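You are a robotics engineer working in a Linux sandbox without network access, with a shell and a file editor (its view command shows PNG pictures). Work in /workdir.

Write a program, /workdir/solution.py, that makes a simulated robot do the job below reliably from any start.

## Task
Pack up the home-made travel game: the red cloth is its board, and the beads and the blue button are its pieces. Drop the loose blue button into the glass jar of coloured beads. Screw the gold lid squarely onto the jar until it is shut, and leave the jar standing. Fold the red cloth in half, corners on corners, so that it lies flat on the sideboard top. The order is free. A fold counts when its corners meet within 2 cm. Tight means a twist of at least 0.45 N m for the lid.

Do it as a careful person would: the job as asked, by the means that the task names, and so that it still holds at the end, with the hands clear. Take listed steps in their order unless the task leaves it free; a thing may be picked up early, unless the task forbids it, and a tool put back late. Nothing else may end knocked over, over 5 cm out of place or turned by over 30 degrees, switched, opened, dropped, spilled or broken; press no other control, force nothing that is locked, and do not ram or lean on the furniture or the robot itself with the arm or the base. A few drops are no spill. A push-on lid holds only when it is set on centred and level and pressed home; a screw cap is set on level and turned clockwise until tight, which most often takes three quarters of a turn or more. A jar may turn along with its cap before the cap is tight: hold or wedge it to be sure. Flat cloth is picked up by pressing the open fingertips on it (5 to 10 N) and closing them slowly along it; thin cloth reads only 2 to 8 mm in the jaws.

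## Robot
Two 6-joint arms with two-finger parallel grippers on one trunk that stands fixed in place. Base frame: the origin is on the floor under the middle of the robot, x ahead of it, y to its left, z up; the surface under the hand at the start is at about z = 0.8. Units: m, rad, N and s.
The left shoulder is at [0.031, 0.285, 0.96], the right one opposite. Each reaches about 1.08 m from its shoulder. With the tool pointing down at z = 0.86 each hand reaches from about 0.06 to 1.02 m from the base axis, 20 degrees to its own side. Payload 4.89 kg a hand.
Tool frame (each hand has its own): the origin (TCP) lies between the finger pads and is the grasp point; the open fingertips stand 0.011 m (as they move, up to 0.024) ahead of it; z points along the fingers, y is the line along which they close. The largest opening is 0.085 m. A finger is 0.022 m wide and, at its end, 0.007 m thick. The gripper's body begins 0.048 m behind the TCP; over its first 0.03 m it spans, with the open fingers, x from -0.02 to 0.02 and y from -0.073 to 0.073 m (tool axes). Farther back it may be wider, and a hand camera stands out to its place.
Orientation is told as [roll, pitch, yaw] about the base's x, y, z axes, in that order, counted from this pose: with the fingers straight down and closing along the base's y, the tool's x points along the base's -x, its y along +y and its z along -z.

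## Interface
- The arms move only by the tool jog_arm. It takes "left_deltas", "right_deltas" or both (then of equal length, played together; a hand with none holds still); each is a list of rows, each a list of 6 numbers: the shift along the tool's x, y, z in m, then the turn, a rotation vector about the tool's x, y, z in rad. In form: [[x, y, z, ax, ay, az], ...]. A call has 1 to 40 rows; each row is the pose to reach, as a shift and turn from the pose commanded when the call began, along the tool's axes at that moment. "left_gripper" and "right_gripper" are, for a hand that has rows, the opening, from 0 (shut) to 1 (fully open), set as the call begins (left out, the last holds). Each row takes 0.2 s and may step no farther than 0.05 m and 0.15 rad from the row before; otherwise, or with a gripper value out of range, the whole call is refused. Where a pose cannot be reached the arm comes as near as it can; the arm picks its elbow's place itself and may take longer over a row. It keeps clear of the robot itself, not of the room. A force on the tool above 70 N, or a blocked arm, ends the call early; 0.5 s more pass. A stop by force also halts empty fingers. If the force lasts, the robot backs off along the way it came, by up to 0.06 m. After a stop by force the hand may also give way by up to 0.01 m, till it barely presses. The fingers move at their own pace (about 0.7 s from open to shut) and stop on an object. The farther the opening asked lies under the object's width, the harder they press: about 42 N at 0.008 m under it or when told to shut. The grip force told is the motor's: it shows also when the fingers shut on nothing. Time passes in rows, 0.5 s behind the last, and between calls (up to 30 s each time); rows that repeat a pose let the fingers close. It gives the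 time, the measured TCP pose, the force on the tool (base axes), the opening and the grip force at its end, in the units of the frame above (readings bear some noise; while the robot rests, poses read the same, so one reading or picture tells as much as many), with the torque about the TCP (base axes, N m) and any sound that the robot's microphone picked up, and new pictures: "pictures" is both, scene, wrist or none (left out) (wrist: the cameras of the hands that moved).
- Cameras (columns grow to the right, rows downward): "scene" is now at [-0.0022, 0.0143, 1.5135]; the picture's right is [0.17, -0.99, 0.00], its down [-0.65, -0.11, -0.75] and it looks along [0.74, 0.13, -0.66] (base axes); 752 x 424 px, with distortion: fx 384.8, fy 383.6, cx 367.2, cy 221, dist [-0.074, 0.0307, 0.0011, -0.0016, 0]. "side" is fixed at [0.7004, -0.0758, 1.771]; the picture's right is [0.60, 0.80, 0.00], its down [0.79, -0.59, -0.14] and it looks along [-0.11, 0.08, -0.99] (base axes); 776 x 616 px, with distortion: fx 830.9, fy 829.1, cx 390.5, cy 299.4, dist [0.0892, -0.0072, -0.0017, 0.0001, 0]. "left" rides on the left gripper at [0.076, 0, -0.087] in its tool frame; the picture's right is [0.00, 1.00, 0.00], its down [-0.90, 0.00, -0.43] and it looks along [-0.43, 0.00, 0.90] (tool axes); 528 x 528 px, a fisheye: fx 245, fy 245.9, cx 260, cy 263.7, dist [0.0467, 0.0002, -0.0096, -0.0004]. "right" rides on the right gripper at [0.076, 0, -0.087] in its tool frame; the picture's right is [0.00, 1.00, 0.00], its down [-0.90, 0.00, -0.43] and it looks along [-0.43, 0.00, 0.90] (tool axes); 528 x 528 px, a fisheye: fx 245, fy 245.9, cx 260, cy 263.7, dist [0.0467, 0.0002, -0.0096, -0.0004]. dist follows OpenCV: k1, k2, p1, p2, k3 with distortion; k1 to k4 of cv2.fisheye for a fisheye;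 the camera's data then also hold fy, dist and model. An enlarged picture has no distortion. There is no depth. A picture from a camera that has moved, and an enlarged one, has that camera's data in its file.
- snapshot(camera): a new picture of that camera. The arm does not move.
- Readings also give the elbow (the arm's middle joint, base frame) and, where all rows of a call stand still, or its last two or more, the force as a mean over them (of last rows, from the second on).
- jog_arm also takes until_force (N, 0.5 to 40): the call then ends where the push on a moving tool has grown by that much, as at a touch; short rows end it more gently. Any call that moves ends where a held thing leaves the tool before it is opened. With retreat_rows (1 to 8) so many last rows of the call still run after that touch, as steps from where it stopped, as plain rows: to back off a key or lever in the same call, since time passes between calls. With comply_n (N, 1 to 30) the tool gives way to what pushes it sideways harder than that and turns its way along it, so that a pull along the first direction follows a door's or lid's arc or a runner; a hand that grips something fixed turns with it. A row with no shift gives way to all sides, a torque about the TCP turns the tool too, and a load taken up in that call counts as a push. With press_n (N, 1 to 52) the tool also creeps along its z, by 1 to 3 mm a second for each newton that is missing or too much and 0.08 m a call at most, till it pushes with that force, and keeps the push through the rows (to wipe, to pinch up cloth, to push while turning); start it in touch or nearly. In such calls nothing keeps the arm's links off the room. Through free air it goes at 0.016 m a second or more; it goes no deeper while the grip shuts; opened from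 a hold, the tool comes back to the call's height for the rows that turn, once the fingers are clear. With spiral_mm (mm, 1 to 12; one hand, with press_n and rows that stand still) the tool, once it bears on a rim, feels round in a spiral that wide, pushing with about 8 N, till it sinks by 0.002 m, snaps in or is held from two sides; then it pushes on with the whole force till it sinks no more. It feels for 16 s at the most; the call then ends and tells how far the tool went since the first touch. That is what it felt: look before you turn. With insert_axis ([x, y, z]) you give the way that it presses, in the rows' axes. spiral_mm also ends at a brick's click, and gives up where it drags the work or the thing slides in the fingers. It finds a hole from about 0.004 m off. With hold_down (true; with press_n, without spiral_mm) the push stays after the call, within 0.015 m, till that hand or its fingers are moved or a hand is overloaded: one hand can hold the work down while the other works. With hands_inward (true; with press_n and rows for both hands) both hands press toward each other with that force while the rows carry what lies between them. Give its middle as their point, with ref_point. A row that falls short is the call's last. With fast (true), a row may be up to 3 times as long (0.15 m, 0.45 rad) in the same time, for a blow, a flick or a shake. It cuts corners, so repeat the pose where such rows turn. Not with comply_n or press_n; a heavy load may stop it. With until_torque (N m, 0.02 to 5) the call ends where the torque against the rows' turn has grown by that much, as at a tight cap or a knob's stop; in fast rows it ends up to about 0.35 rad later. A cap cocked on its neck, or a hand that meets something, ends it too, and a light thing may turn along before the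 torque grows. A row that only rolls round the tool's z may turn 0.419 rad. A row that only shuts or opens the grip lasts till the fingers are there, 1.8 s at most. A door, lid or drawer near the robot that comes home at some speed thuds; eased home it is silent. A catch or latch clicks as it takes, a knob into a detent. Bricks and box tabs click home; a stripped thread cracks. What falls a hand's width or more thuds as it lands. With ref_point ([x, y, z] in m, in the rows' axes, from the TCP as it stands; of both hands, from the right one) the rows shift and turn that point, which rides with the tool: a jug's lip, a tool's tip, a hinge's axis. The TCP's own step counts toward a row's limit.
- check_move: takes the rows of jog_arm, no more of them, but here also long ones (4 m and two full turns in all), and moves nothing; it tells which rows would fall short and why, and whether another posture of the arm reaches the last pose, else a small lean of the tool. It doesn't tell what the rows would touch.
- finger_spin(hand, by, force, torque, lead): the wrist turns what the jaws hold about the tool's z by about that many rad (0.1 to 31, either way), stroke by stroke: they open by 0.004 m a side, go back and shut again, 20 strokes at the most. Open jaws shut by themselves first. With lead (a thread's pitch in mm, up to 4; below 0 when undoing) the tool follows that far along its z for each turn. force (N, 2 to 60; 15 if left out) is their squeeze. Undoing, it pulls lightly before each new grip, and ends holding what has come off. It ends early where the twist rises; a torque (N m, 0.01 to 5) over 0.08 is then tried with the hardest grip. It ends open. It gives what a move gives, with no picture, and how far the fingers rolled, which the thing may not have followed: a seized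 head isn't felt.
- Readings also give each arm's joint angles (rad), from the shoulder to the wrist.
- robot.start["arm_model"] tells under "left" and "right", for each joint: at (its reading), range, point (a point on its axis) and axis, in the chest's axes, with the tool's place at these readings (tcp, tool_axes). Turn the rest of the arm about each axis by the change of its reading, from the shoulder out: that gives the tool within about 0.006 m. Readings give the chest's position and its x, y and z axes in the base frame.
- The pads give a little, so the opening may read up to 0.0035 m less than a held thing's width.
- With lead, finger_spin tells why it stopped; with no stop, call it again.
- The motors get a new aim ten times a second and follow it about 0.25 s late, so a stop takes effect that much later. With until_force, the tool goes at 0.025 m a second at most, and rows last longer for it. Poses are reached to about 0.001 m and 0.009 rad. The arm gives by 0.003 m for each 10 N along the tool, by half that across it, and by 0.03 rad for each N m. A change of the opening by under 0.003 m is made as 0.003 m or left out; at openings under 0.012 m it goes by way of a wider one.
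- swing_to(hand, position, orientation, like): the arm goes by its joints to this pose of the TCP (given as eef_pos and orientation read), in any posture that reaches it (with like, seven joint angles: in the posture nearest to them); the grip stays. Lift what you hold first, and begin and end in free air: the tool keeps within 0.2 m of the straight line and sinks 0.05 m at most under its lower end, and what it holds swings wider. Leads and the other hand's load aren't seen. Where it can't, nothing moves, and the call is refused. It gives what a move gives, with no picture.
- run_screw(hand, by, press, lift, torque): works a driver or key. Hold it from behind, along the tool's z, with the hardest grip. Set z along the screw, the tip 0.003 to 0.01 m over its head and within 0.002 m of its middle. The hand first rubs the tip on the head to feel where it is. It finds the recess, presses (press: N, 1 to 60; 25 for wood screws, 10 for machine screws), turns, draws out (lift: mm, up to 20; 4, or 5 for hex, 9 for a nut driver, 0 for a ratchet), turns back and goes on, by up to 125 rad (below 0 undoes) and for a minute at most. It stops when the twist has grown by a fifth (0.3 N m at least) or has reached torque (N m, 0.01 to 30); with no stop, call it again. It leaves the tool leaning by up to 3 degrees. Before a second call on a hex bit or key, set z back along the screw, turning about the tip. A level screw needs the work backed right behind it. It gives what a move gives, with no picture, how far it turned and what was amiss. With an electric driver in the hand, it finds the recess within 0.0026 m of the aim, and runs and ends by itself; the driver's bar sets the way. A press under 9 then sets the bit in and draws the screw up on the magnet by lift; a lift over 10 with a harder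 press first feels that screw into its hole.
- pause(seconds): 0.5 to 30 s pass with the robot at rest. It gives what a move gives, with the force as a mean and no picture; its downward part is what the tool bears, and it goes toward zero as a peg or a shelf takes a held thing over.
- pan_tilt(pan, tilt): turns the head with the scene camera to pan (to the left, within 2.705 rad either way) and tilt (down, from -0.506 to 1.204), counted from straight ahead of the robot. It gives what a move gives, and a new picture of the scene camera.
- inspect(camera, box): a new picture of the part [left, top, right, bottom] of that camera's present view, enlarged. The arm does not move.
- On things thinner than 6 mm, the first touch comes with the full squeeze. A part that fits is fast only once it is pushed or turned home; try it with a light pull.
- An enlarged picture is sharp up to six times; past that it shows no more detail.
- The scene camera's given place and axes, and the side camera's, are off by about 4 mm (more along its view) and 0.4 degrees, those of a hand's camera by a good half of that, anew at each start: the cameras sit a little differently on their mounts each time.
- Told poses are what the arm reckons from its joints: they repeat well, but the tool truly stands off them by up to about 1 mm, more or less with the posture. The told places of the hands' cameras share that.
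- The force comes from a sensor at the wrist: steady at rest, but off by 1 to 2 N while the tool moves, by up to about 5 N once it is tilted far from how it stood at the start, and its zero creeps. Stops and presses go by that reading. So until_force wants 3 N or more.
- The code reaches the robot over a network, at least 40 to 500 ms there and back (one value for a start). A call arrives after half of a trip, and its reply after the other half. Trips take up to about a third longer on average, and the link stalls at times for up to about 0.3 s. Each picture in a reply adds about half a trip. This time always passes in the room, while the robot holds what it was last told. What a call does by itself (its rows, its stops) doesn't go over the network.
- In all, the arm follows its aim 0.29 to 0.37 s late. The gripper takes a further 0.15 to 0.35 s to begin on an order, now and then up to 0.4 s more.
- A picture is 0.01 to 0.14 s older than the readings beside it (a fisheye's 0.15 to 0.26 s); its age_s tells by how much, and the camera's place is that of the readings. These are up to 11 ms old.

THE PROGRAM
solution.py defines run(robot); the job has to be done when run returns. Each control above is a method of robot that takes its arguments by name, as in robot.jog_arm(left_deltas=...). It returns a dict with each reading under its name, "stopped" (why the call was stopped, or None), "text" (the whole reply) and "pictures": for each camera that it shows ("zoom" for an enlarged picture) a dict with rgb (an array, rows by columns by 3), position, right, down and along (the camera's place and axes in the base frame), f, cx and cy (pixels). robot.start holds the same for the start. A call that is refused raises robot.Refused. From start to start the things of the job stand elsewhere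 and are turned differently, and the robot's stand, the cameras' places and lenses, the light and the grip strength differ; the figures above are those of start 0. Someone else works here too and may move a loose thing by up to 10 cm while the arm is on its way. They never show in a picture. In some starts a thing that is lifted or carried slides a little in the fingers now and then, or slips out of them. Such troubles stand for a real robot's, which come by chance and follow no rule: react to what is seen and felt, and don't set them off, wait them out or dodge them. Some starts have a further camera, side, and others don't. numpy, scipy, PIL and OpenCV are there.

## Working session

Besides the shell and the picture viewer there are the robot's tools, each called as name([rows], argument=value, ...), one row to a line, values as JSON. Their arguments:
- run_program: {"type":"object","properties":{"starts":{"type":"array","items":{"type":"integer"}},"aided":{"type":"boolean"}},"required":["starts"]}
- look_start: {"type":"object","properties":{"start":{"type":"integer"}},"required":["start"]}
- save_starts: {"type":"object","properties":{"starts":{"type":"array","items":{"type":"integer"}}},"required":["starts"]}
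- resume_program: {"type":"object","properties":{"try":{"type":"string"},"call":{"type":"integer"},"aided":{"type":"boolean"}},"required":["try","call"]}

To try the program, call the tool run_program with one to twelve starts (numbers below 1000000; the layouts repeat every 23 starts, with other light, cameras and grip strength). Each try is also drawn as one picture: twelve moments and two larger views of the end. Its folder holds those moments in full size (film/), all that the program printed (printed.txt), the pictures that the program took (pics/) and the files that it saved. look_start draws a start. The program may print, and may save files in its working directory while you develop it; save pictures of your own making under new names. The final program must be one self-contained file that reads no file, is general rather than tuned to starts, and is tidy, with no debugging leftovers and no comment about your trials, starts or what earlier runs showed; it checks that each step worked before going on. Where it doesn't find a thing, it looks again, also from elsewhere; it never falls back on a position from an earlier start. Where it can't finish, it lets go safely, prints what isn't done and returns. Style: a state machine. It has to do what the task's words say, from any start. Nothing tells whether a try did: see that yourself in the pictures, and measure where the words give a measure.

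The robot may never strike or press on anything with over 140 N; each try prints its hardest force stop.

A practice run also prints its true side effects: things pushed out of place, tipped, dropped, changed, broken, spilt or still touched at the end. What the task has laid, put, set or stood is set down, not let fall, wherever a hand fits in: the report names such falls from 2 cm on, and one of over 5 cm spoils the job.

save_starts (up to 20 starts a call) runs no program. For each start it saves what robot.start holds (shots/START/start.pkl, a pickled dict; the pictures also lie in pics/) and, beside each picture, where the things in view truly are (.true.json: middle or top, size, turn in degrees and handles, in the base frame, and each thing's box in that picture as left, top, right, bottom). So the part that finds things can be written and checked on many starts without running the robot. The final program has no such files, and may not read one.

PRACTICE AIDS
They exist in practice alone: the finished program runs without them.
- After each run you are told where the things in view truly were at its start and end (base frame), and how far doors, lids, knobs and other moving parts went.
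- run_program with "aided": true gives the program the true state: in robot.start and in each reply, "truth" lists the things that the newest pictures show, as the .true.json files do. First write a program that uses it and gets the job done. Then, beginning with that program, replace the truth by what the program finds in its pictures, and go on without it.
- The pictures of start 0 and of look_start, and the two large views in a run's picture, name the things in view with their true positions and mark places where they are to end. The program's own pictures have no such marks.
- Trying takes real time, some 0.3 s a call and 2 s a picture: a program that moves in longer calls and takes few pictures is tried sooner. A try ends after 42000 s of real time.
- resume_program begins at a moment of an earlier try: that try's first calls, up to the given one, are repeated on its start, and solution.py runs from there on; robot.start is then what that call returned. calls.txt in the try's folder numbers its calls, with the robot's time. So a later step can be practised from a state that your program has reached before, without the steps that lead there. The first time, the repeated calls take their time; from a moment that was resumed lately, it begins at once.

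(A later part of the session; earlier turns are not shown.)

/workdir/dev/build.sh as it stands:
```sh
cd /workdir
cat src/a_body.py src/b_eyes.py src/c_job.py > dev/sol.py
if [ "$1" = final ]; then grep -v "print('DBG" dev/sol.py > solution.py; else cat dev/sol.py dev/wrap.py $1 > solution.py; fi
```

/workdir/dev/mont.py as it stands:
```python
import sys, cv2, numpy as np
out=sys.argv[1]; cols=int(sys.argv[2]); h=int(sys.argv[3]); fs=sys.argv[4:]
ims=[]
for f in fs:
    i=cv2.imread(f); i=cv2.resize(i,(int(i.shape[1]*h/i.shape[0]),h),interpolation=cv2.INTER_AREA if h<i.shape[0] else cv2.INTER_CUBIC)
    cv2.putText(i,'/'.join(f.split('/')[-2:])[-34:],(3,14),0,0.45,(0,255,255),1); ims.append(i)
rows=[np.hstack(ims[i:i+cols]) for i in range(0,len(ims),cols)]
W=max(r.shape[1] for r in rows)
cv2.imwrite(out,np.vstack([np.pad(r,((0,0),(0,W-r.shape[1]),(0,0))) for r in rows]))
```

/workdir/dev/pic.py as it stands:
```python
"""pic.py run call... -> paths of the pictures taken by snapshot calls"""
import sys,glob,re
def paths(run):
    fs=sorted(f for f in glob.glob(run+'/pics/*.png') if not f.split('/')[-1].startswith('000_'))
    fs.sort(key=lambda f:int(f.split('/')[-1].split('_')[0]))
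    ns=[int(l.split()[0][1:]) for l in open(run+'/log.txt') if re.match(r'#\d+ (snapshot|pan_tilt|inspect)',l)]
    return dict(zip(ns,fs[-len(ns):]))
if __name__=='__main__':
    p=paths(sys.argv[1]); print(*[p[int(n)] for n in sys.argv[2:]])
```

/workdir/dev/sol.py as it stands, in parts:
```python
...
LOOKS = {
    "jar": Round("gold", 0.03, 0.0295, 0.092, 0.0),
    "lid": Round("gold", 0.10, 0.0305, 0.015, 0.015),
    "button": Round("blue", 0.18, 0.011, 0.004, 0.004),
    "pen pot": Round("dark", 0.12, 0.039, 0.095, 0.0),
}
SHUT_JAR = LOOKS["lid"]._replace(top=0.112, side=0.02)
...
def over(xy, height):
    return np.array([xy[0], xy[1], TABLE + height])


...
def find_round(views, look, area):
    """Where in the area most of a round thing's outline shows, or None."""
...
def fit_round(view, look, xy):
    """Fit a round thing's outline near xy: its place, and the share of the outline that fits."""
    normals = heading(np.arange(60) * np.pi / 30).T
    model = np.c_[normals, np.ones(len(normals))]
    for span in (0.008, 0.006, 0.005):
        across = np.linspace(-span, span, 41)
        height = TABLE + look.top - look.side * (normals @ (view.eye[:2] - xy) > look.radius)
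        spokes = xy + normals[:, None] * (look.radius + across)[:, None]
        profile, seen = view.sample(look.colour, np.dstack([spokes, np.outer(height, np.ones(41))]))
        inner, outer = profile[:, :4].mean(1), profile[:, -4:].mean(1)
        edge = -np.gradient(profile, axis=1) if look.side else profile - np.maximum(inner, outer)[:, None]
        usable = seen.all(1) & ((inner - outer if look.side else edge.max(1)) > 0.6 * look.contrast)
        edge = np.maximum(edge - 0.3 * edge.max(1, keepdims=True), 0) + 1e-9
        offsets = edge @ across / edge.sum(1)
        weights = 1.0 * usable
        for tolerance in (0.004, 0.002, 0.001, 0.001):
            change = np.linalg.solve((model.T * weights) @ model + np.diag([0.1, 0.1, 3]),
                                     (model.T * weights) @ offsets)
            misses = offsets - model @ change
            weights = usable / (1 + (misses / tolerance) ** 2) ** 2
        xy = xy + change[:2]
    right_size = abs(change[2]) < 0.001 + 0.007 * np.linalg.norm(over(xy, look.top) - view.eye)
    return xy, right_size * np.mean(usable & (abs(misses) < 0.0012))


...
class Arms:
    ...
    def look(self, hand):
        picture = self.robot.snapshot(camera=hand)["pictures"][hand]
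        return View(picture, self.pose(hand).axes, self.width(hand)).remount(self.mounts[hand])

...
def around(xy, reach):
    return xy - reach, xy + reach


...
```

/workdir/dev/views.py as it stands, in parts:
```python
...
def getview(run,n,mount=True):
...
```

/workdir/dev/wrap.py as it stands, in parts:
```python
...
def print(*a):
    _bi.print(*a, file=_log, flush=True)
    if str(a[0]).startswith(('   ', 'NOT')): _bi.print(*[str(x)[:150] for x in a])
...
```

```bash
cd /workdir; cat src/a_body.py; cat dev/lg.sh dev/wrap.py; ls runs/015_start3 runs/015_start3/film
```

```text
"""Pack up the travel game: button into the jar, lid screwed shut, cloth folded in half.

The jar is carried to a free spot beside the cloth, where one hand can hold it while the
other screws the lid on and where it is out of the way of the fold. Then it goes back.
Everything is found with the hands' cameras. Lengths are in m, angles in rad.
"""
from itertools import product
from typing import NamedTuple

import cv2
import numpy as np
from scipy.spatial.transform import Rotation

TABLE = 0.8
CRUISE = 1.0            # a TCP this high passes over all loose things
CARRYING = 0.025        # a load this high stays off the top even if it slides in the fingers
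UP = np.array([0.0, 0.0, 1.0])
FINGERS_DOWN = np.diag([-1.0, 1.0, -1.0])
SIDE = {"left": 1, "right": -1}
HOLDER, TURNER = "right", "left"
WIDE = 0.085            # the largest opening


class Setback(Exception):
    """A step did not have the result that it should have."""


# ---------------------------------------------------------------- the things

class Round(NamedTuple):
    """How a round thing looks: a disc with a side, or a thin ring (side 0)."""
    colour: str
    contrast: float
    radius: float
    top: float
    side: float


class Grip(NamedTuple):
    """How a thing is gripped from above, and the room that it takes."""
    opening: float      # before the grip
    widths: tuple       # what the jaws read when they hold it
    height: float       # of the grip's middle over the table
    tips: float         # of the fingertips over the table
    pitches: tuple      # leans of the tool that will do, the best one first
    radius: float
    top: float


LOOKS = {
    "jar": Round("gold", 0.03, 0.0295, 0.092, 0.0),
    "lid": Round("gold", 0.10, 0.0305, 0.015, 0.015),
    "button": Round("blue", 0.18, 0.011, 0.004, 0.004),
    "pen pot": Round("dark", 0.12, 0.039, 0.095, 0.0),
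}
SHUT_JAR = LOOKS["lid"]._replace(top=0.112, side=0.02)
GRIPS = {
    "jar": Grip(WIDE, (0.051, 0.064), 0.104, 0.093, (0.2, 0.35, 0.0, 0.5, 0.65), 0.036, 0.112),
    "lid": Grip(WIDE, (0.058, 0.064), 0.009, 0.003, (0.0, 0.15, 0.3, 0.45), 0.0305, 0.015),
    "button": Grip(0.036, (0.018, 0.024), 0.002, 0.001, (0.0,), 0.011, 0.004),
}
DRAWER_BOX = (0.13, 0.206, 0.129)
CONTROL_BOX = (0.16, 0.14, 0.085)
CLOTH = (0.25, 0.17)


# ---------------------------------------------------------------- poses and room

def rotation(vector):
    return cv2.Rodrigues(np.asarray(vector, float))[0]


def unit(vector):
    return vector / (np.linalg.norm(vector) + 1e-12)


def heading(angle):
    return np.array([np.cos(angle), np.sin(angle)])


def wrapped(angle):
    return (angle + np.pi) % (2 * np.pi) - np.pi


def over(xy, height):
    return np.array([xy[0], xy[1], TABLE + height])


def shoulder(hand):
    return np.array([0.06, 0.42 * SIDE[hand], 0.96])


def bearing(hand, place):
    """The twist of the tool over a place that leaves the wrist the most play either way."""
    x, y = place[:2] - shoulder(hand)[:2]
    return np.arctan2(y, x) + 0.2 * SIDE[hand]


def tip_reach(opening):
    """How far the fingertips stand ahead of the TCP."""
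    return np.interp(opening, [0.022, 0.04, 0.06, 0.085], [0.0238, 0.0221, 0.0187, 0.011])


class Pose(NamedTuple):
    """A tool pose: fingers down, twisted about the vertical, then leant by a rotation vector."""
    tcp: np.ndarray
    twist: float
    lean: np.ndarray = np.zeros(3)

    @property
    def axes(self):
        return rotation(self.lean) @ rotation(self.twist * UP) @ FINGERS_DOWN

    def pitched(self, pitch, toward):
        return self._replace(lean=pitch * np.array([np.sin(toward), -np.cos(toward), 0.0]))

    def shifted(self, xy):
        return self._replace(tcp=self.tcp + [xy[0], xy[1], 0.0])

    def raised(self, height):
        return self._replace(tcp=self.tcp + height * UP)

    def backed(self, distance):
        return self._replace(tcp=self.tcp - distance * self.axes[:, 2])

    def overhead(self):
        """Drawn back along the fingers as far as the cruising height."""
        rise = max(0.0, CRUISE - self.tcp[2])
        back = self.backed(rise)
        return back.raised(self.tcp[2] + rise - back.tcp[2])

    def toward(self, other, share):
        return Pose(*(a + (b - a) * share for a, b in zip(self, other)))


def grip_pose(grip, xy, twist, pitch):
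    """The pose in which the shut fingers hold a thing that stands at xy."""
    beyond = (grip.height - grip.tips - 0.011 * abs(np.sin(pitch))) / np.cos(pitch)
    pose = Pose(over(xy, grip.height), twist).pitched(pitch, twist)
    return pose.backed(tip_reach(np.mean(grip.widths)) - beyond)


def holding_pose(xy):
    """The pose that holds the jar from the side, with the camera on top and the wrist raised."""
    pitch = np.radians(76)
    x, y = xy - shoulder(HOLDER)[:2]
    toward = np.arctan2(y, x) + np.arccos(min(1, (0.127 + 0.2423 * np.sin(pitch)) / np.hypot(x, y)))
    return Pose(over(xy - 0.008 * heading(toward), 0.036), toward - np.pi).pitched(pitch, toward)


def hand_outline(opening):
    """Points on the hand's edges in the tool frame: finger, links, body, plug and camera."""
    half, tip, spread = opening / 2, tip_reach(opening), opening / WIDE
    finger = [(0.011, half, tip), (0.011, half + 0.007, tip), (0.011, half + 0.014, tip - 0.007),
              (0.011, half + 0.014, tip - 0.04), (0.014, half + 0.033, tip - 0.047),
              (0.019, 0.067, -0.066 - 0.02 * spread), (0.019, 0.067, -0.08 - 0.02 * spread),
              (0.02, 0.035, -0.095), (0.02, 0.035, -0.15), (0.038, 0.012, -0.15), (0.036, 0.012, -0.095),
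              (0.02, 0.02, -0.065), (0.02, half + 0.012, tip - 0.042)]
    plug = [(-0.036, 0.015, -0.086), (-0.053, 0.015, -0.086), (-0.053, 0.015, -0.123)]
    camera = [(0.038, 0.006, -0.125), (0.064, 0.013, -0.096), (0.087, 0.013, -0.085),
              (0.098, 0.013, -0.108), (0.075, 0.013, -0.119)]
    edges = [edge for line in (finger, np.multiply(finger, [-1, 1, 1]), plug, camera) for edge in zip(line, line[1:])]
    points = np.vstack([np.linspace(a, b, 2 + int(np.linalg.norm(np.subtract(a, b)) / 0.007)) for a, b in edges])
    return np.vstack([points, points * [1, -1, 1]])


def arm_line(hand, pose):
    """Points along the middle of the forearm and the wrist; None if the pose is out of reach."""
    upper, fore, side, base = 0.425, 0.392, SIDE[hand], shoulder(hand)
    along = pose.axes[:, 2]
    wrist = pose.tcp - 0.2423 * along
    x, y, _ = wrist - base
    ahead = np.r_[heading(np.arctan2(y, x) + side * np.arcsin(0.127 / max(np.hypot(x, y), 0.13))), 0]
    inward = side * np.cross(ahead, UP)
    knuckle = wrist - 0.1 * unit(side * np.cross(inward, along))
    cuff = knuckle - 0.127 * inward
    span = np.linalg.norm(cuff - base)
    if not 0.2 < span < upper + fore - 0.01 or abs(pose.twist - bearing(hand, wrist)) > 2.8:
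        return None
    rise = (np.arcsin((cuff[2] - base[2]) / span)
            + np.arccos((upper ** 2 + span ** 2 - fore ** 2) / (2 * upper * span)))
    elbow = base + upper * (np.cos(rise) * ahead + np.sin(rise) * UP)
    return np.vstack([np.linspace(elbow, cuff, 12), cuff - 0.025 * inward, knuckle, wrist])


class Solid(NamedTuple):
    """Something that stands on the table: a rectangle, grown by a radius, up to a height."""
    xy: np.ndarray
    half: tuple
    radius: float
    top: float


def gap(points, solids):
    """The least distance between some points and some solids."""
    least = 1.0
    for solid in solids:
        aside = np.hypot(*np.maximum(abs(points[:, :2] - solid.xy) - solid.half, 0).T) - solid.radius
        above = points[:, 2] - TABLE - solid.top
        least = min(least, np.hypot(np.maximum(aside, 0), np.maximum(above, 0)).min())
    return least


def room(hand, poses, outline, solids):
    """The least clearance of hand and arm in some poses; 0 or less if they touch or can't reach."""
    least = 1.0
    for pose in poses:
        arm = arm_line(hand, pose)
        if arm is None or least <= 0:
            return -1.0
        least = min(least, gap(arm, solids) - 0.055, gap(pose.tcp + outline @ pose.axes.T, solids))
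    return least


def way_in(pose):
    """Poses on the way down to a pose from the cruising height, and the one that lifts a load off it."""
    return [pose.toward(pose.overhead(), share) for share in (0, 0.15, 0.3, 0.6, 1)] + [pose.raised(CARRYING + 0.01)]


def standing_outline(grip, xy):
    """Points on the surface of a thing that stands at xy."""
    return np.array([over(xy + grip.radius * heading(angle), height)
                     for angle in np.arange(16) * np.pi / 8 for height in (0, grip.top)])


# lg.sh run from to : log lines between two calls
awk -v a="$2" -v b="$3" '/^#/{n=substr($1,2)+0} n>=a&&n<=b' /workdir/runs/$1/log.txt | grep -v "snapshot\|'left_gripper': 1.0, 'right\|^DBG {" | sed -e 's/the force on the tool changed by as much.*/TOUCH/' -e "s/; the commanded pose.*//" -e "s/left_gripper\|right_gripper/g/g" -e "s/[{}']//g" -e 's/, /,/g' | { if [ -z "$4" ]; then sed -e "s/(red patch[^)]*)//"; else sed -e "s/(\(bead jar\|lid\|button\)[^)]*)//g"; fi; } | uniq | cut -c1-220


# ---- development wrapper: logs every call
import pickle as _pk, builtins as _bi
np.set_printoptions(precision=4, suppress=True, linewidth=200)
_log = open('log.txt', 'a')
def print(*a):
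    _bi.print(*a, file=_log, flush=True)
    if str(a[0]).startswith(('   ', 'NOT')): _bi.print(*[str(x)[:150] for x in a])
class _Spy:
    def __init__(s, r): s.r = r; s.start = r.start; s.Refused = r.Refused; s.n = 0
    def __getattr__(s, name):
        def call(**kw):
            o = getattr(s.r, name)(**kw); s.n += 1
            opt = {k: (round(v, 3) if isinstance(v, float) else v) for k, v in kw.items() if not k.endswith('deltas')}
            for h in SIDE:
                if h + '_deltas' in kw:
                    print(f"#{s.n} {o['t']:.1f} {h[0]} n{len(kw[h+'_deltas'])} {opt or ''} p{o[h+'_eef_pos']} o{o[h+'_orientation']} F{o[h+'_force']} T{o[h+'_ft_torque'][2]} w{o[h+'_width']} g{o[h+'_finger_force']}", 'STOP ' + o['stopped'][:150] if o['stopped'] else '')
            if name != 'jog_arm': print(f"#{s.n} {name} {opt}")
            else:
                ex = [l for l in o['text'].split('\n') if not l.startswith(('t:', 'left_', 'right_', 'chest', 'head')) and 'joints allow' not in l and l != o['stopped'] and 'stops so far' not in l]
                if ex: print('  EX', ex)
            t = o.get('truth')
            if t and name == 'snapshot':
                t = t.get('things', []) if isinstance(t, dict) else t
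                print('  TRUE', *[(x['name'], x.get('own_corners') or x['centre'], x.get('tilt', x.get('top_z'))) for x in t if x['name'] in ('bead jar', 'lid', 'red patch') or x['name'] == 'button' and not (0.865 < x['centre'][2] < 0.88 and x['centre'][1] < -0.25)])
            return o
        return call
def run(robot):
    job = Job(_Spy(robot))
    choose = job.choose
    def logged():
        print('DBG', job.places, {k: v[0].xy for k, v in job.fixtures.items()}, job.arms.mounts)
        _pk.dump({k: (tuple(v) if k == 'cloth' else {a: [tuple(x) for x in b] for a, b in v.items()} if k == 'fixtures' else v) for k, v in vars(job).items() if k not in ('arms', 'choose', 'load')} | {'mounts': job.arms.mounts}, open(f'state{job.arms.robot.n}.pkl', 'wb'))
        return choose()
    logged.__name__ = 'choose'
    job.choose = logged
    job.run()
runs/015_start3:
calls.txt
film
film.png
log.txt
pics
printed.txt
solution.py
state108.pkl
state12.pkl
state125.pkl
state171.pkl
state188.pkl
state210.pkl
state222.pkl
state24.pkl
state40.pkl
state57.pkl
state74.pkl
state91.pkl

runs/015_start3/film:
00_0s.png
01_27s.png
02_43s.png
03_76s.png
04_97s.png
05_129s.png
06_157s.png
07_208s.png
08_250s.png
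09_313s.png
10_370s.png
11_438s.png
```

```bash
cd /workdir; sh dev/lg.sh 015_start3 22 30; grep -n "s: \|^    " runs/015_start8/log.txt | head -60; python3 dev/pic.py runs/015_start3 27 28
```

```text
#22 41.0 r n1 g: 1.0 p[0.5929,0.2213,0.9261] o[-0.006,-0.201,0.313] F[-0.3,0.2,-0.4] T0.0 w0.0849 g0.0 
#23 42.8 r n5  p[0.5813,0.218,0.9847] o[-0.006,-0.201,0.313] F[-0.5,0.7,-0.6] T-0.04 w0.0849 g0.0 
  TRUE (button,[0.875,-0.053,0.802],0) (bead jar,[0.595,0.221,0.854],0)  (lid,[0.82,0.18,0.807],0)
43 s: choose
43 s: pick_button
43 s: draw_button_out
#25 48.4 r n17 g: 0.0 p[0.7878,-0.0155,0.8874] o[-0.881,-0.173,1.129] F[0.3,2.2,-1.7] T-0.24 w0.0 g21.2 
  TRUE (button,[0.875,-0.053,0.802],0) (bead jar,[0.595,0.221,0.854],0)  (lid,[0.82,0.18,0.807],0)
    the button is not to be seen where it was
48 s: recover
#27 49.9 r n1 g: 0.141 p[0.7878,-0.0155,0.8873] o[-0.881,-0.173,1.129] F[0.6,2.3,-1.5] T-0.25 w0.0121 g0.0 
#28 52.3 r n8  p[0.7039,0.0095,0.9993] o[-0.881,-0.173,1.131] F[0.5,1.9,-1.9] T-0.25 w0.0121 g0.1 
52 s: survey
  TRUE (button,[0.875,-0.053,0.802],0) (bead jar,[0.595,0.221,0.854],0)  (lid,[0.82,0.18,0.807],0)
1:0 s: find_board
2:0 s: survey
27:16 s: choose
29:16 s: bring_jar
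45:47 s: choose
47:47 s: pick_button
48:47 s: draw_button_out
52:    the button is not to be seen where it was
53:52 s: recover
56:56 s: survey
81:74 s: choose
83:74 s: pick_button
84:74 s: draw_button_out
89:    the button is not to be seen where it was
90:88 s: recover
93:92 s: survey
118:111 s: choose
120:111 s: pick_button
121:111 s: draw_button_out
132:139 s: pick_button
143:154 s: drop_button
155:173 s: choose
157:173 s: bring_lid
158:173 s: hold_jar
169:197 s: pick_lid
178:212 s: seat_lid
189:242 s: screw_lid
192:    the left hand fell short of its goal
193:247 s: recover
199:259 s: survey
224:278 s: choose
226:278 s: bring_lid
227:278 s: hold_jar
228:    the jar has not been found
229:278 s: recover
230:278 s: survey
255:298 s: choose
257:298 s: bring_lid
258:298 s: hold_jar
270:327 s: screw_lid
285:362 s: tighten_lid
296:    0.71 N m after 0.70 turns
304:387 s: choose
306:387 s: pinch_cloth
322:404 s: fold_cloth
338:415 s: check_fold
346:416 s: choose
348:416 s: return_jar
364:446 s: choose
366:446 s: finishTraceback (most recent call last):
  File "/workdir/dev/pic.py", line 9, in <module>
    p=paths(sys.argv[1]); print(*[p[int(n)] for n in sys.argv[2:]])
                                  ~^^^^^^^^
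KeyError: 27
```

```bash
cd /workdir; sed -n 47,53p runs/015_start8/log.txt | cut -c1-250; sed -n 84,90p runs/015_start8/log.txt| cut -c1-250; sed -n 121,131p runs/015_start8/log.txt| cut -c1-250;  sed -n 178,200p runs/015_start8/log.txt| cut -c1-250; sed -n 223,226p runs/015_start8/log.txt | cut -c1-300;  python3 dev/pic.py runs/015_start3 26
```

```text
47 s: pick_button
47 s: draw_button_out
#25 52.1 r n15 {'right_gripper': 0.0} p[0.8537, -0.0952, 0.9114] o[0.002, -0.597, -0.496] F[-0.7, 0.4, -1.5] T0.01 w0.0 g24.7 
#26 snapshot {'camera': 'right'}
  TRUE ('button', [0.909, -0.126, 0.802], 0) ('bead jar', [0.612, 0.101, 0.854], 0) ('red patch', [[0.489, -0.146, 0.8], [0.739, -0.164, 0.8], [0.751, 0.006, 0.8], [0.501, 0.023, 0.8]], 0.801) ('lid', [0.82, 0.08, 0.807], 0)
    the button is not to be seen where it was
52 s: recover
74 s: draw_button_out
#41 81.8 l n15  p[0.3302, 0.2806, 1.1] o[0.002, 0.0, -0.002] F[0.3, 0.1, 0.0] T0.01 w0.0853 g0.0 
#42 88.3 r n23 {'right_gripper': 0.0} p[0.8532, -0.0954, 0.913] o[0.0, -0.602, -0.501] F[-0.4, 0.3, -1.6] T-0.02 w0.0 g25.9 
#43 snapshot {'camera': 'right'}
  TRUE ('button', [0.909, -0.126, 0.802], 0) ('bead jar', [0.612, 0.101, 0.854], 0) ('red patch', [[0.489, -0.146, 0.8], [0.739, -0.164, 0.8], [0.751, 0.006, 0.8], [0.501, 0.023, 0.8]], 0.801) ('lid', [0.82, 0.08, 0.807], 0)
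    the button is not to be seen where it was
88 s: recover
111 s: draw_button_out
#58 118.2 l n15  p[0.3294, 0.2781, 1.0992] o[-0.002, 0.002, 0.003] F[0.1, -0.9, 0.1] T-0.01 w0.0853 g0.0 
#59 124.5 r n23 {'right_gripper': 0.0} p[0.8517, -0.0948, 0.9116] o[-0.005, -0.597, -0.49] F[-0.6, 0.3, -1.4] T0.0 w0.0 g19.3 
#60 snapshot {'camera': 'right'}
  TRUE ('button', [0.909, -0.126, 0.802], 0) ('bead jar', [0.612, 0.101, 0.854], 0) ('red patch', [[0.489, -0.146, 0.8], [0.739, -0.164, 0.8], [0.751, 0.006, 0.8], [0.501, 0.023, 0.8]], 0.801) ('lid', [0.82, 0.08, 0.807], 0)
#61 129.7 r n10 {'until_force': 6} p[0.9038, -0.1225, 0.8358] o[0.0, -0.604, -0.502] F[-0.5, 0.3, -2.0] T-0.02 w0.0 g19.8 
#62 131.6 r n5 {'until_force': 3} p[0.9037, -0.1226, 0.8294] o[0.0, -0.604, -0.502] F[-0.3, 0.6, -1.0] T-0.03 w0.0 g22.0 STOP stopped in row 5 (right hand): the force on the tool changed by as much as was asked; the commanded pose now lies on the row
#63 135.1 r n13  p[0.8397, -0.0878, 0.8483] o[0.009, -0.599, -0.508] F[-0.1, 0.0, -1.8] T-0.01 w0.0 g18.9 
#64 139.2 r n16  p[0.8451, -0.0913, 0.9998] o[-0.003, -0.297, 0.191] F[-0.6, 0.1, -0.5] T-0.05 w0.0 g19.8 
#65 snapshot {'camera': 'right'}
  TRUE ('button', [0.848, -0.093, 0.802], 0) ('bead jar', [0.612, 0.101, 0.854], 0) ('red patch', [[0.489, -0.146, 0.8], [0.739, -0.164, 0.8], [0.751, 0.006, 0.8], [0.501, 0.023, 0.8]], 0.801) ('lid', [0.82, 0.08, 0.807], 0)
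212 s: seat_lid
#96 221.2 l n30  p[0.6118, 0.1003, 0.9494] o[0.002, -0.002, 1.874] F[0.1, 0.4, -0.2] T-0.02 w0.0605 g31.1 
#97 snapshot {'camera': 'left'}
  TRUE ('button', [0.611, 0.084, 0.836], 129) ('bead jar', [0.611, 0.101, 0.854], 0) ('red patch', [[0.489, -0.146, 0.8], [0.739, -0.164, 0.8], [0.751, 0.006, 0.8], [0.501, 0.023, 0.8]], 0.801) ('lid', [0.612, 0.1, 0.936], 0)
DBG overhang 0.028 0.0005000000000000004
#98 224.6 l n14 {'until_force': 3} p[0.612, 0.1003, 0.9289] o[0.001, -0.002, 1.883] F[0.1, 0.1, -0.3] T0.0 w0.0605 g31.5 STOP stopped in row 11 (left hand): the force on the tool changed by as much as was asked; the commanded pose now lies on the row
#99 242.5 l n3 {'press_n': 8, 'spiral_mm': 6} p[0.611, 0.0974, 0.9211] o[-0.009, -0.005, 1.888] F[3.0, 10.6, 8.8] T0.05 w0.0605 g31.6 
  EX ['the left tool went since the first touch: [-0.0005, -0.0035, 0.0004]']
#100 snapshot {'camera': 'left'}
  TRUE ('button', [0.612, 0.081, 0.835], 138) ('bead jar', [0.611, 0.098, 0.855], 1) ('red patch', [[0.489, -0.146, 0.8], [0.739, -0.164, 0.8], [0.751, 0.006, 0.8], [0.501, 0.023, 0.8]], 0.801) ('lid', [0.611, 0.097, 0.908], 1)
DBG overhang 0 -0.0024999999999999988
242 s: screw_lid
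#101 245.6 l n1 {'left_gripper': 0.824} p[0.6117, 0.0983, 0.9209] o[-0.007, -0.003, 1.888] F[0.6, 0.4, -0.1] T-0.04 w0.07 g0.1 
#102 246.7 l n1  p[0.6087, 0.0962, 0.9177] o[0.007, 0.004, 1.876] F[0.4, 0.2, 0.0] T-0.01 w0.07 g0.0 
    the left hand fell short of its goal
247 s: recover
#103 248.2 l n1 {'left_gripper': 0.965} p[0.6087, 0.0962, 0.9177] o[0.007, 0.004, 1.876] F[0.3, 0.3, 0.0] T-0.01 w0.082 g0.1 
#104 250.1 l n5  p[0.609, 0.0972, 1.0] o[0.007, 0.005, 1.876] F[0.2, 0.4, 0.1] T-0.02 w0.082 g0.0 
#105 254.4 l n17  p[0.3312, 0.2807, 1.0994] o[0.002, 0.002, -0.003] F[0.3, 0.0, 0.0] T-0.03 w0.082 g0.0 
#106 255.9 r n1 {'right_gripper': 1.0} p[0.6135, 0.0929, 0.8361] o[-0.002, 1.32, -1.313] F[-1.0, -5.0, 4.3] T-0.36 w0.0853 g0.0 
#107 259.0 r n11  p[0.6337, 0.0181, 0.9996] o[0.005, 1.325, -1.306] F[-0.8, -5.0, 4.1] T-0.36 w0.0853 g0.0 
259 s: survey
#108 264.5 l n23 {'left_gripper': 1.0, 'right_gripper': 1.0} p[0.568, 0.0934, 1.0712] o[-0.004, -0.201, 0.004] F[-0.8, -0.1, 0.4] T0.01 w0.0853 g0.0 
  TRUE ('button', [0.612, 0.083, 0.835], 138) ('bead jar', [0.612, 0.101, 0.854], 0) ('red patch', [[0.489, -0.146, 0.8], [0.739, -0.164, 0.8], [0.751, 0.006, 0.8], [0.501, 0.023, 0.8]], 0.801) ('lid', [0.612, 0.101, 0.907], 0)
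278 s: choose
DBG {'pen pot': array([ 0.8589, -0.23  ])} {'box': array([ 0.853 , -0.4605]), 'press': array([0.558, 0.282]), 'wall': array([1.458, 0.   ])} {'left': array([ 0.0013, -0.0003,  0.0011, -0.0022, -0.0001,  0.0035]), 'right': array([ 0.0023,  0.0005, -0.0025, -0.0033, -0.0017,  0.0018])}
278 s: bring_lid
runs/015_start3/pics/034_right.png
```

```bash
cd /workdir; python3 dev/mont.py /tmp/m.png 3 528 $(python3 dev/pic.py runs/015_start3 26) $(python3 dev/pic.py runs/015_start8 26 109); cat dev/views.py
```

```text
import re,json,glob,pickle,cv2,numpy as np
from sol import *
from pic import paths
def getview(run,n,mount=True):
    run='/workdir/runs/'+run; f=paths(run)[n]; cam=json.load(open(f[:-4]+'.json')); cam['rgb']=cv2.imread(f)[...,::-1].copy()
    hand='left' if 'left' in f else 'right'; L=open(run+'/log.txt').read().split('\n'); truth=None
    for i,l in enumerate(L):
        m=re.match(r'#(\d+) [\d.]+ '+hand[0]+r' n.* p(\[.*?\]) o(\[.*?\]) F.* w([\d.]+) ',l)
        if m and int(m.group(1))<n: p,o,w=np.array(eval(m.group(2))),eval(m.group(3)),float(m.group(4))
        if l.startswith(f'#{n} snapshot') and L[i+1].startswith('  TRUE'): truth={t[0]:t[1:] for t in eval('['+L[i+1][7:].replace(') (','),(')+']')}
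    v=View(cam,Rotation.from_euler('xyz',o).as_matrix()@FINGERS_DOWN,w)
    st=[int(re.search(r'state(\d+)',x).group(1)) for x in glob.glob(run+'/state*.pkl')]; st=[s for s in st if s<n]
    v.state=pickle.load(open(f'{run}/state{max(st)}.pkl','rb')) if st else None
    if st and mount: v.remount(v.state['mounts'][hand])
    v.tcp=p; v.truth=truth; v.hand=hand
    return v
def calls_before(run,tag):
    out=[];last=None
    for l in open('/workdir/runs/'+run+'/log.txt'):
        m=re.match(r'#(\d+) snapshot',l)
        if m: last=int(m.group(1))
        if l.startswith(tag): out.append(last)
    return out
```

View /tmp/m.png

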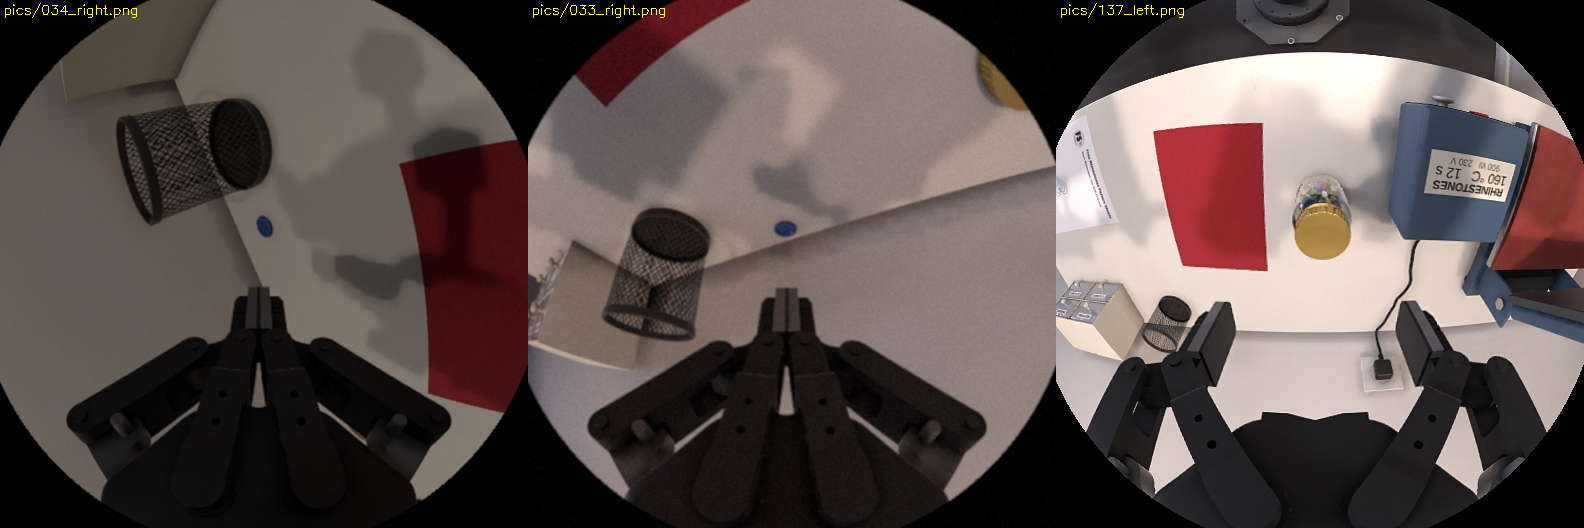

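```bash
cd /workdir/dev; sh build.sh >/dev/null 2>&1; cd /workdir; sh dev/build.sh; cd dev; python3 - <<E
from views import *
import sol,inspect
src=inspect.getsource(sol.fit_round).replace("return xy, right_size * np.mean(usable & (abs(misses) < 0.0012))","return xy, change[2], 0.001 + 0.007 * np.linalg.norm(over(xy, look.top) - view.eye), usable.mean(), np.mean(usable & (abs(misses) < 0.0012)), np.median(inner-outer), np.round(offsets[::5]*1000,1)")
exec(src)
np.set_printoptions(precision=4,suppress=True,linewidth=200)
for r,n in (('015_start3',26),('015_start8',26),('015_start8',43),('015_start8',60)):
    v=getview(r,n); print(v.truth['button'],fit_round(v,LOOKS['button'],v.state['places']['button']))
vs=[getview('015_start8',n) for n in (109,110,112,113,115,116,118,119)]
for v in vs: print(fit_round(v,SHUT_JAR,np.array([0.612,0.101])))
print(find_round(vs,SHUT_JAR,around(np.array([0.612,0.101]),0.2)))
E
```

```text
([0.875, -0.053, 0.802], 0) (array([ 0.8736, -0.0532]), np.float64(-0.002633548896306738), np.float64(0.002579262096168813), np.float64(1.0), np.float64(1.0), np.float32(0.2935061), array([-3.3, -3.3, -2.9, -2.2, -2.5, -3.4, -3.2, -3. , -2.7, -1.9, -2.5, -3.2]))
([0.909, -0.126, 0.802], 0) (array([ 0.9079, -0.1252]), np.float64(-0.0026261234618248632), np.float64(0.002567870482258006), np.float64(1.0), np.float64(1.0), np.float32(0.261961), array([-3. , -2.2, -1.7, -2.8, -3.3, -3.8, -3.3, -2.7, -2.2, -3. , -3.1, -3.3]))
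([0.909, -0.126, 0.802], 0) (array([ 0.908 , -0.1251]), np.float64(-0.0026587540841653294), np.float64(0.0025727815532583203), np.float64(1.0), np.float64(1.0), np.float32(0.23780137), array([-3.2, -2.5, -1.9, -2.8, -3.5, -3.6, -3.3, -2.4, -1.7, -3. , -3.3, -3.5]))
([0.909, -0.126, 0.802], 0) (array([ 0.9084, -0.1253]), np.float64(-0.002575317352033008), np.float64(0.002580501310754567), np.float64(1.0), np.float64(1.0), np.float32(0.24100152), array([-3.3, -2.3, -1.7, -2.7, -3.1, -3.5, -3.2, -2.8, -2.1, -2.9, -2.8, -3.4]))
(array([0.6117, 0.1007]), np.float64(0.00017005191942794491), np.float64(0.0028622758727057584), np.float64(1.0), np.float64(0.95), np.float32(0.14652836), array([ 0.6,  0.5,  0.1, -0.2, -0.9, -0.5,  1.1,  1.2, -0. , -0.5, -0.1,  0.3]))
(array([0.61  , 0.1011]), np.float64(0.0005860567243572671), np.float64(0.0040580023471043294), np.float64(0.8333333333333334), np.float64(0.7), np.float32(0.1006546), array([ 1.2,  0.5, -0.1,  0.6,  2.1, -0.1, -1. ,  1. ,  1.6,  1.2,  1.3, -0.2]))
(array([0.6113, 0.1007]), np.float64(0.0002468538115685066), np.float64(0.002893753652898938), np.float64(0.8), np.float64(0.7333333333333333), np.float32(0.1584648), array([ 0. ,  0.1,  0.9,  2.1,  1.4,  0.3, -0.1,  0. , -0.1,  1.2,  0. ,  0.3]))
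(array([0.612, 0.101]), np.float64(0.0), np.float64(0.0037563806011765488), np.float64(0.0), np.float64(0.0), np.float32(0.0), array([-0., -0., -0., -0., -0., -0., -0., -0., -0., -0., -0., -0.]))
(array([0.6114, 0.1014]), np.float64(-8.242872628865607e-05), np.float64(0.0026961296239470223), np.float64(0.6333333333333333), np.float64(0.5333333333333333), np.float32(0.1439801), array([ 0. , -0.2, -0.3, -0.5, -0.4,  0.2,  0.6,  0.2,  0.4, -0.9, -0.6, -0.4]))
(array([0.612, 0.101]), np.float64(0.0), np.float64(0.004332462215322289), np.float64(0.0), np.float64(0.0), np.float32(0.00084560877), array([-3. , -1.8,  3.9, -3.8, -2. ,  3.9, -1.1, -0.2,  3. , -3.5, -0. ,  0.2]))
(array([0.6113, 0.1003]), np.float64(0.00013942060576421845), np.float64(0.002710365377087676), np.float64(0.4), np.float64(0.4), np.float32(0.0006510671), array([-0. , -0.2,  0.5,  0. ,  1. ,  0.2,  0.1,  0.6,  1.1,  1. ,  0.7,  0.5]))
(array([0.612, 0.101]), np.float64(0.0), np.float64(0.004666468323161384), np.float64(0.0), np.float64(0.0), np.float32(0.043725125), array([-0. ,  1.8, -4.7,  2.7, -4.8, -4.3, -0.4, -0.7,  3.2,  0.5,  3.6,  0.5]))
[0.538 0.237]
```

```bash
cd /workdir; for r in runs/01[2-5]_*; do echo $r; grep -B1 -A1 "spiral_mm" $r/log.txt | sed -e 's/the force on the tool changed by as much.*//' -e 's/ o\[[^]]*\]//' | cut -c1-170; done
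```

```text
runs/012_start11
runs/012_start15
runs/012_start16
runs/012_start17
runs/012_start18
runs/012_start2
runs/012_start3
runs/012_start4
runs/012_start5
runs/012_start7
runs/012_start8
runs/012_start9
runs/013_start0
runs/013_start17
runs/013_start5
runs/014_start0
runs/014_start10
runs/014_start18
#83 168.3 l n11 {'until_force': 3} p[0.5934, 0.1727, 0.9293] F[0.0, 0.1, 0.9] T0.01 w0.0605 g34.9 STOP stopped in row 8 (left hand): 
#84 172.9 l n3 {'press_n': 8, 'spiral_mm': 6} p[0.5926, 0.1737, 0.9209] F[0.8, -0.1, 1.3] T0.02 w0.0605 g34.5 STOP stopped in row 3 (left hand): it sank and bears again, 
  EX ['the left tool went since the first touch: [-0.0009, 0.0013, -0.0084]']
runs/014_start3
#93 197.8 l n11 {'until_force': 3} p[0.4615, -0.1071, 0.9389] F[1.2, 0.1, 0.8] T0.01 w0.0601 g31.7 STOP stopped in row 3 (left hand): 
#94 215.2 l n3 {'press_n': 8, 'spiral_mm': 6} p[0.4586, -0.1077, 0.9339] F[3.1, 4.8, 7.8] T-0.05 w0.0601 g32.4 
  EX ['the left tool went since the first touch: [-0.003, -0.0007, -0.0049]']
--
#134 308.8 l n11 {'until_force': 3} p[0.4576, -0.107, 0.9268] F[-3.4, 0.1, 1.4] T-0.04 w0.0611 g33.6 STOP stopped in row 10 (left hand): 
#135 315.1 l n3 {'press_n': 8, 'spiral_mm': 6} p[0.4568, -0.1058, 0.9188] F[-4.4, 0.9, 1.9] T0.02 w0.0605 g32.6 STOP stopped in row 3 (left hand): it sank and bears again
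  EX ['the left tool went since the first touch: [-0.0021, 0.0014, -0.0072]']
runs/014_start5
runs/014_start9
  EX ['hardest press of base, trunk or arm so far: 33 N']
#128 285.5 l n3 {'press_n': 8, 'spiral_mm': 6} p[0.6443, 0.1713, 0.9214] F[-0.3, 0.0, 1.8] T0.0 w0.0605 g25.0 STOP stopped in row 3 (left hand): it sank and bears again, 
  EX ['the left tool went since the first touch: [-0.0002, -0.0018, -0.008]', 'hardest press of base, trunk or arm so far: 33 N']
runs/015_start12
runs/015_start13
runs/015_start3
runs/015_start5
runs/015_start8
#98 224.6 l n14 {'until_force': 3} p[0.612, 0.1003, 0.9289] F[0.1, 0.1, -0.3] T0.0 w0.0605 g31.5 STOP stopped in row 11 (left hand): 
#99 242.5 l n3 {'press_n': 8, 'spiral_mm': 6} p[0.611, 0.0974, 0.9211] F[3.0, 10.6, 8.8] T0.05 w0.0605 g31.6 
  EX ['the left tool went since the first touch: [-0.0005, -0.0035, 0.0004]']
runs/015_start9
```

```bash
cd /workdir; grep -n "s: \|^    " runs/015_start13/log.txt | head -14;  grep -n "s: \|^    " runs/015_start5/log.txt | head -30
```

```text
1:0 s: find_board
2:0 s: survey
27:14 s: choose
29:14 s: bring_jar
45:44 s: choose
47:44 s: pick_button
58:    the jaws read 0.0 mm, which is not the button
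59:60 s: recover
62:64 s: survey
87:80 s: choose
89:80 s: pick_button
101:101 s: drop_button
114:124 s: choose
116:124 s: bring_lid
1:0 s: find_board
2:0 s: survey
27:14 s: choose
29:14 s: bring_jar
45:45 s: choose
47:45 s: pick_button
59:62 s: drop_button
61:    a move was stopped: stopped in row 15 (right hand): the held thing left the tool; the commanded pose is now the measured one
62:67 s: recover
65:70 s: survey
90:86 s: choose
92:86 s: pick_button
93:86 s: draw_button_out
104:108 s: pick_button
115:121 s: drop_button
127:138 s: choose
129:138 s: bring_lid
145:164 s: hold_jar
157:189 s: pick_lid
166:202 s: seat_lid
175:213 s: screw_lid
190:244 s: tighten_lid
200:    0.67 N m after 0.69 turns
208:265 s: choose
210:265 s: pinch_cloth
226:283 s: fold_cloth
242:293 s: check_fold
250:294 s: choose
252:294 s: return_jar
268:322 s: choose
```

```bash
cd /workdir; sh dev/lg.sh 015_start13 25 35; echo;  sh dev/lg.sh 015_start5 31 37;  sh dev/lg.sh 015_start5 47 62; sh dev/lg.sh 015_start5 47 72 c | grep TRUE
```

```text
#25 49.2 r n19 g: 0.424 p[0.7467,-0.3911,0.9244] o[-0.002,0.002,-0.154] F[-0.5,0.0,1.2] T0.03 w0.036 g0.0 
  TRUE (button,[0.747,-0.391,0.802],0) (bead jar,[0.642,0.173,0.854],0) 
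#27 52.8 r n7 until_force: 8 p[0.7462,-0.391,0.8652] o[-0.002,0.002,-0.162] F[-0.1,0.2,1.2] T0.01 w0.036 g0.0 
  TRUE (button,[0.747,-0.391,0.802],0) (bead jar,[0.642,0.173,0.854],0) 
#29 55.5 r n5 until_force: 8 p[0.7461,-0.3902,0.8289] o[0.0,-0.002,-0.155] F[-0.5,0.1,0.9] T0.01 w0.036 g0.1 
#30 57.0 r n5 until_force: 4 p[0.7459,-0.3903,0.8232] o[0.0,-0.002,-0.155] F[0.0,0.0,1.9] T-0.01 w0.036 g0.0 STOP stopped in row 5 (right hand): TOUCH
#31 58.0 r n1  p[0.746,-0.3903,0.824] o[0.0,-0.002,-0.155] F[0.1,-0.2,0.9] T0.01 w0.036 g0.0 
#32 59.6 r n1 g: 0.0 p[0.746,-0.3903,0.824] o[0.0,-0.002,-0.155] F[0.0,-0.3,0.9] T-0.01 w0.0 g23.0 
    the jaws read 0.0 mm,which is not the button
60 s: recover
#33 61.0 r n1 g: 0.141 p[0.746,-0.3903,0.8243] o[0.0,-0.002,-0.155] F[-0.2,-0.1,1.4] T-0.01 w0.012 g0.1 
#34 63.6 r n9  p[0.7455,-0.3907,0.9992] o[0.0,-0.002,-0.155] F[-0.7,0.1,0.7] T-0.02 w0.012 g0.0 
64 s: survey

#31 60.1 r n5 until_force: 4 p[0.8279,-0.1842,0.8233] o[-0.002,0.003,0.097] F[0.7,0.1,0.6] T0.02 w0.036 g0.0 STOP stopped in row 4 (right hand): TOUCH
#32 61.0 r n1  p[0.8279,-0.1842,0.8244] o[-0.002,0.003,0.097] F[0.6,0.1,0.1] T0.02 w0.036 g0.0 
#33 62.3 r n1 g: 0.0 p[0.8279,-0.1842,0.8246] o[-0.002,0.003,0.097] F[0.6,0.0,0.2] T0.02 w0.022 g33.9 
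62 s: drop_button
#34 66.8 r n35  p[0.8257,0.0096,0.8488] o[0.023,-0.114,0.316] F[0.7,0.5,-0.3] T0.0 w0.0 g27.1 STOP stopped in row 15 (right hand): the held thing left the tool
    a move was stopped: stopped in row 15 (right hand): the held thing left the tool
67 s: recover
#35 67.9 r n1 g: 0.141 p[0.8257,0.0096,0.849] o[0.023,-0.114,0.316] F[0.7,0.1,-0.3] T0.02 w0.0119 g0.1 
#36 70.2 r n8  p[0.8107,0.0005,0.9993] o[0.023,-0.114,0.316] F[0.3,-0.4,-0.1] T0.01 w0.0119 g0.0 
70 s: survey
  TRUE (button,[0.843,-0.026,0.802],0) (bead jar,[0.693,0.173,0.854],0)  (lid,[0.92,0.13,0.807],0)
86 s: choose
86 s: pick_button
86 s: draw_button_out
#49 92.0 l n15  p[0.3303,0.2805,1.0994] o[-0.005,0.002,-0.002] F[0.3,0.1,-0.2] T0.01 w0.0853 g0.0 
#50 97.1 r n17 g: 0.0 p[0.8068,-0.0257,0.9233] o[0.002,-0.347,-0.002] F[0.3,0.1,0.3] T0.02 w0.0 g24.3 
  TRUE (button,[0.843,-0.026,0.802],0) (bead jar,[0.693,0.173,0.854],0)  (lid,[0.92,0.13,0.807],0)
#52 101.7 r n10 until_force: 6 p[0.8412,-0.0241,0.8353] o[0.002,-0.354,-0.002] F[0.1,0.1,0.0] T0.03 w0.0 g24.3 
#53 103.3 r n5 until_force: 3 p[0.8411,-0.0242,0.8302] o[0.002,-0.354,-0.002] F[0.3,-0.1,0.6] T0.01 w0.0 g23.9 STOP stopped in row 5 (right hand): TOUCH
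#54 105.8 r n9  p[0.8087,-0.0247,0.849] o[0.002,-0.354,-0.002] F[0.2,0.1,-0.5] T0.01 w0.0 g24.8 
#55 108.3 r n9  p[0.8094,-0.0257,1.0002] o[-0.004,-0.297,0.29] F[0.7,0.4,-0.8] T0.02 w0.0 g24.2 
  TRUE (button,[0.811,-0.026,0.802],0) (bead jar,[0.693,0.173,0.854],0)  (lid,[0.92,0.13,0.807],0)
108 s: pick_button
#57 111.2 r n7 g: 0.424 p[0.8086,-0.0247,0.9242] o[0.005,0.0,0.288] F[-0.1,0.6,0.0] T0.0 w0.036 g0.0 
  TRUE (button,[0.811,-0.026,0.802],0) (bead jar,[0.693,0.173,0.854],0)  (lid,[0.92,0.13,0.807],0)
#59 114.6 r n7 until_force: 8 p[0.8089,-0.0246,0.8655] o[-0.004,0.003,0.279] F[0.3,0.3,0.4] T0.01 w0.036 g0.0 
  TRUE (button,[0.811,-0.026,0.802],0) (bead jar,[0.693,0.173,0.854],0)  (lid,[0.92,0.13,0.807],0)
#61 117.2 r n5 until_force: 8 p[0.8092,-0.0244,0.8283] o[-0.007,-0.005,0.288] F[0.0,0.0,0.1] T0.02 w0.036 g0.1 
#62 118.6 r n5 until_force: 4 p[0.8094,-0.0245,0.8244] o[-0.005,-0.005,0.288] F[-0.3,0.3,0.8] T0.01 w0.036 g0.0 STOP stopped in row 4 (right hand): TOUCH
  TRUE   (red patch,[[0.59,-0.096,0.8],[0.839,-0.113,0.8],[0.851,0.056,0.8],[0.601,0.073,0.8]],0.801) 
  TRUE   (red patch,[[0.59,-0.096,0.8],[0.839,-0.113,0.8],[0.851,0.056,0.8],[0.601,0.073,0.8]],0.801) 
  TRUE   (red patch,[[0.562,-0.098,0.8],[0.812,-0.113,0.8],[0.823,0.055,0.8],[0.573,0.072,0.8]],0.803) 
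  TRUE   (red patch,[[0.562,-0.098,0.8],[0.812,-0.113,0.8],[0.823,0.055,0.8],[0.573,0.072,0.8]],0.803) 
  TRUE   (red patch,[[0.562,-0.098,0.8],[0.812,-0.113,0.8],[0.823,0.055,0.8],[0.573,0.072,0.8]],0.803) 
  TRUE   (red patch,[[0.564,-0.099,0.8],[0.814,-0.11,0.8],[0.823,0.056,0.8],[0.573,0.071,0.8]],0.807) 
  TRUE   (red patch,[[0.564,-0.099,0.8],[0.814,-0.11,0.8],[0.823,0.056,0.8],[0.573,0.071,0.8]],0.807) 
```

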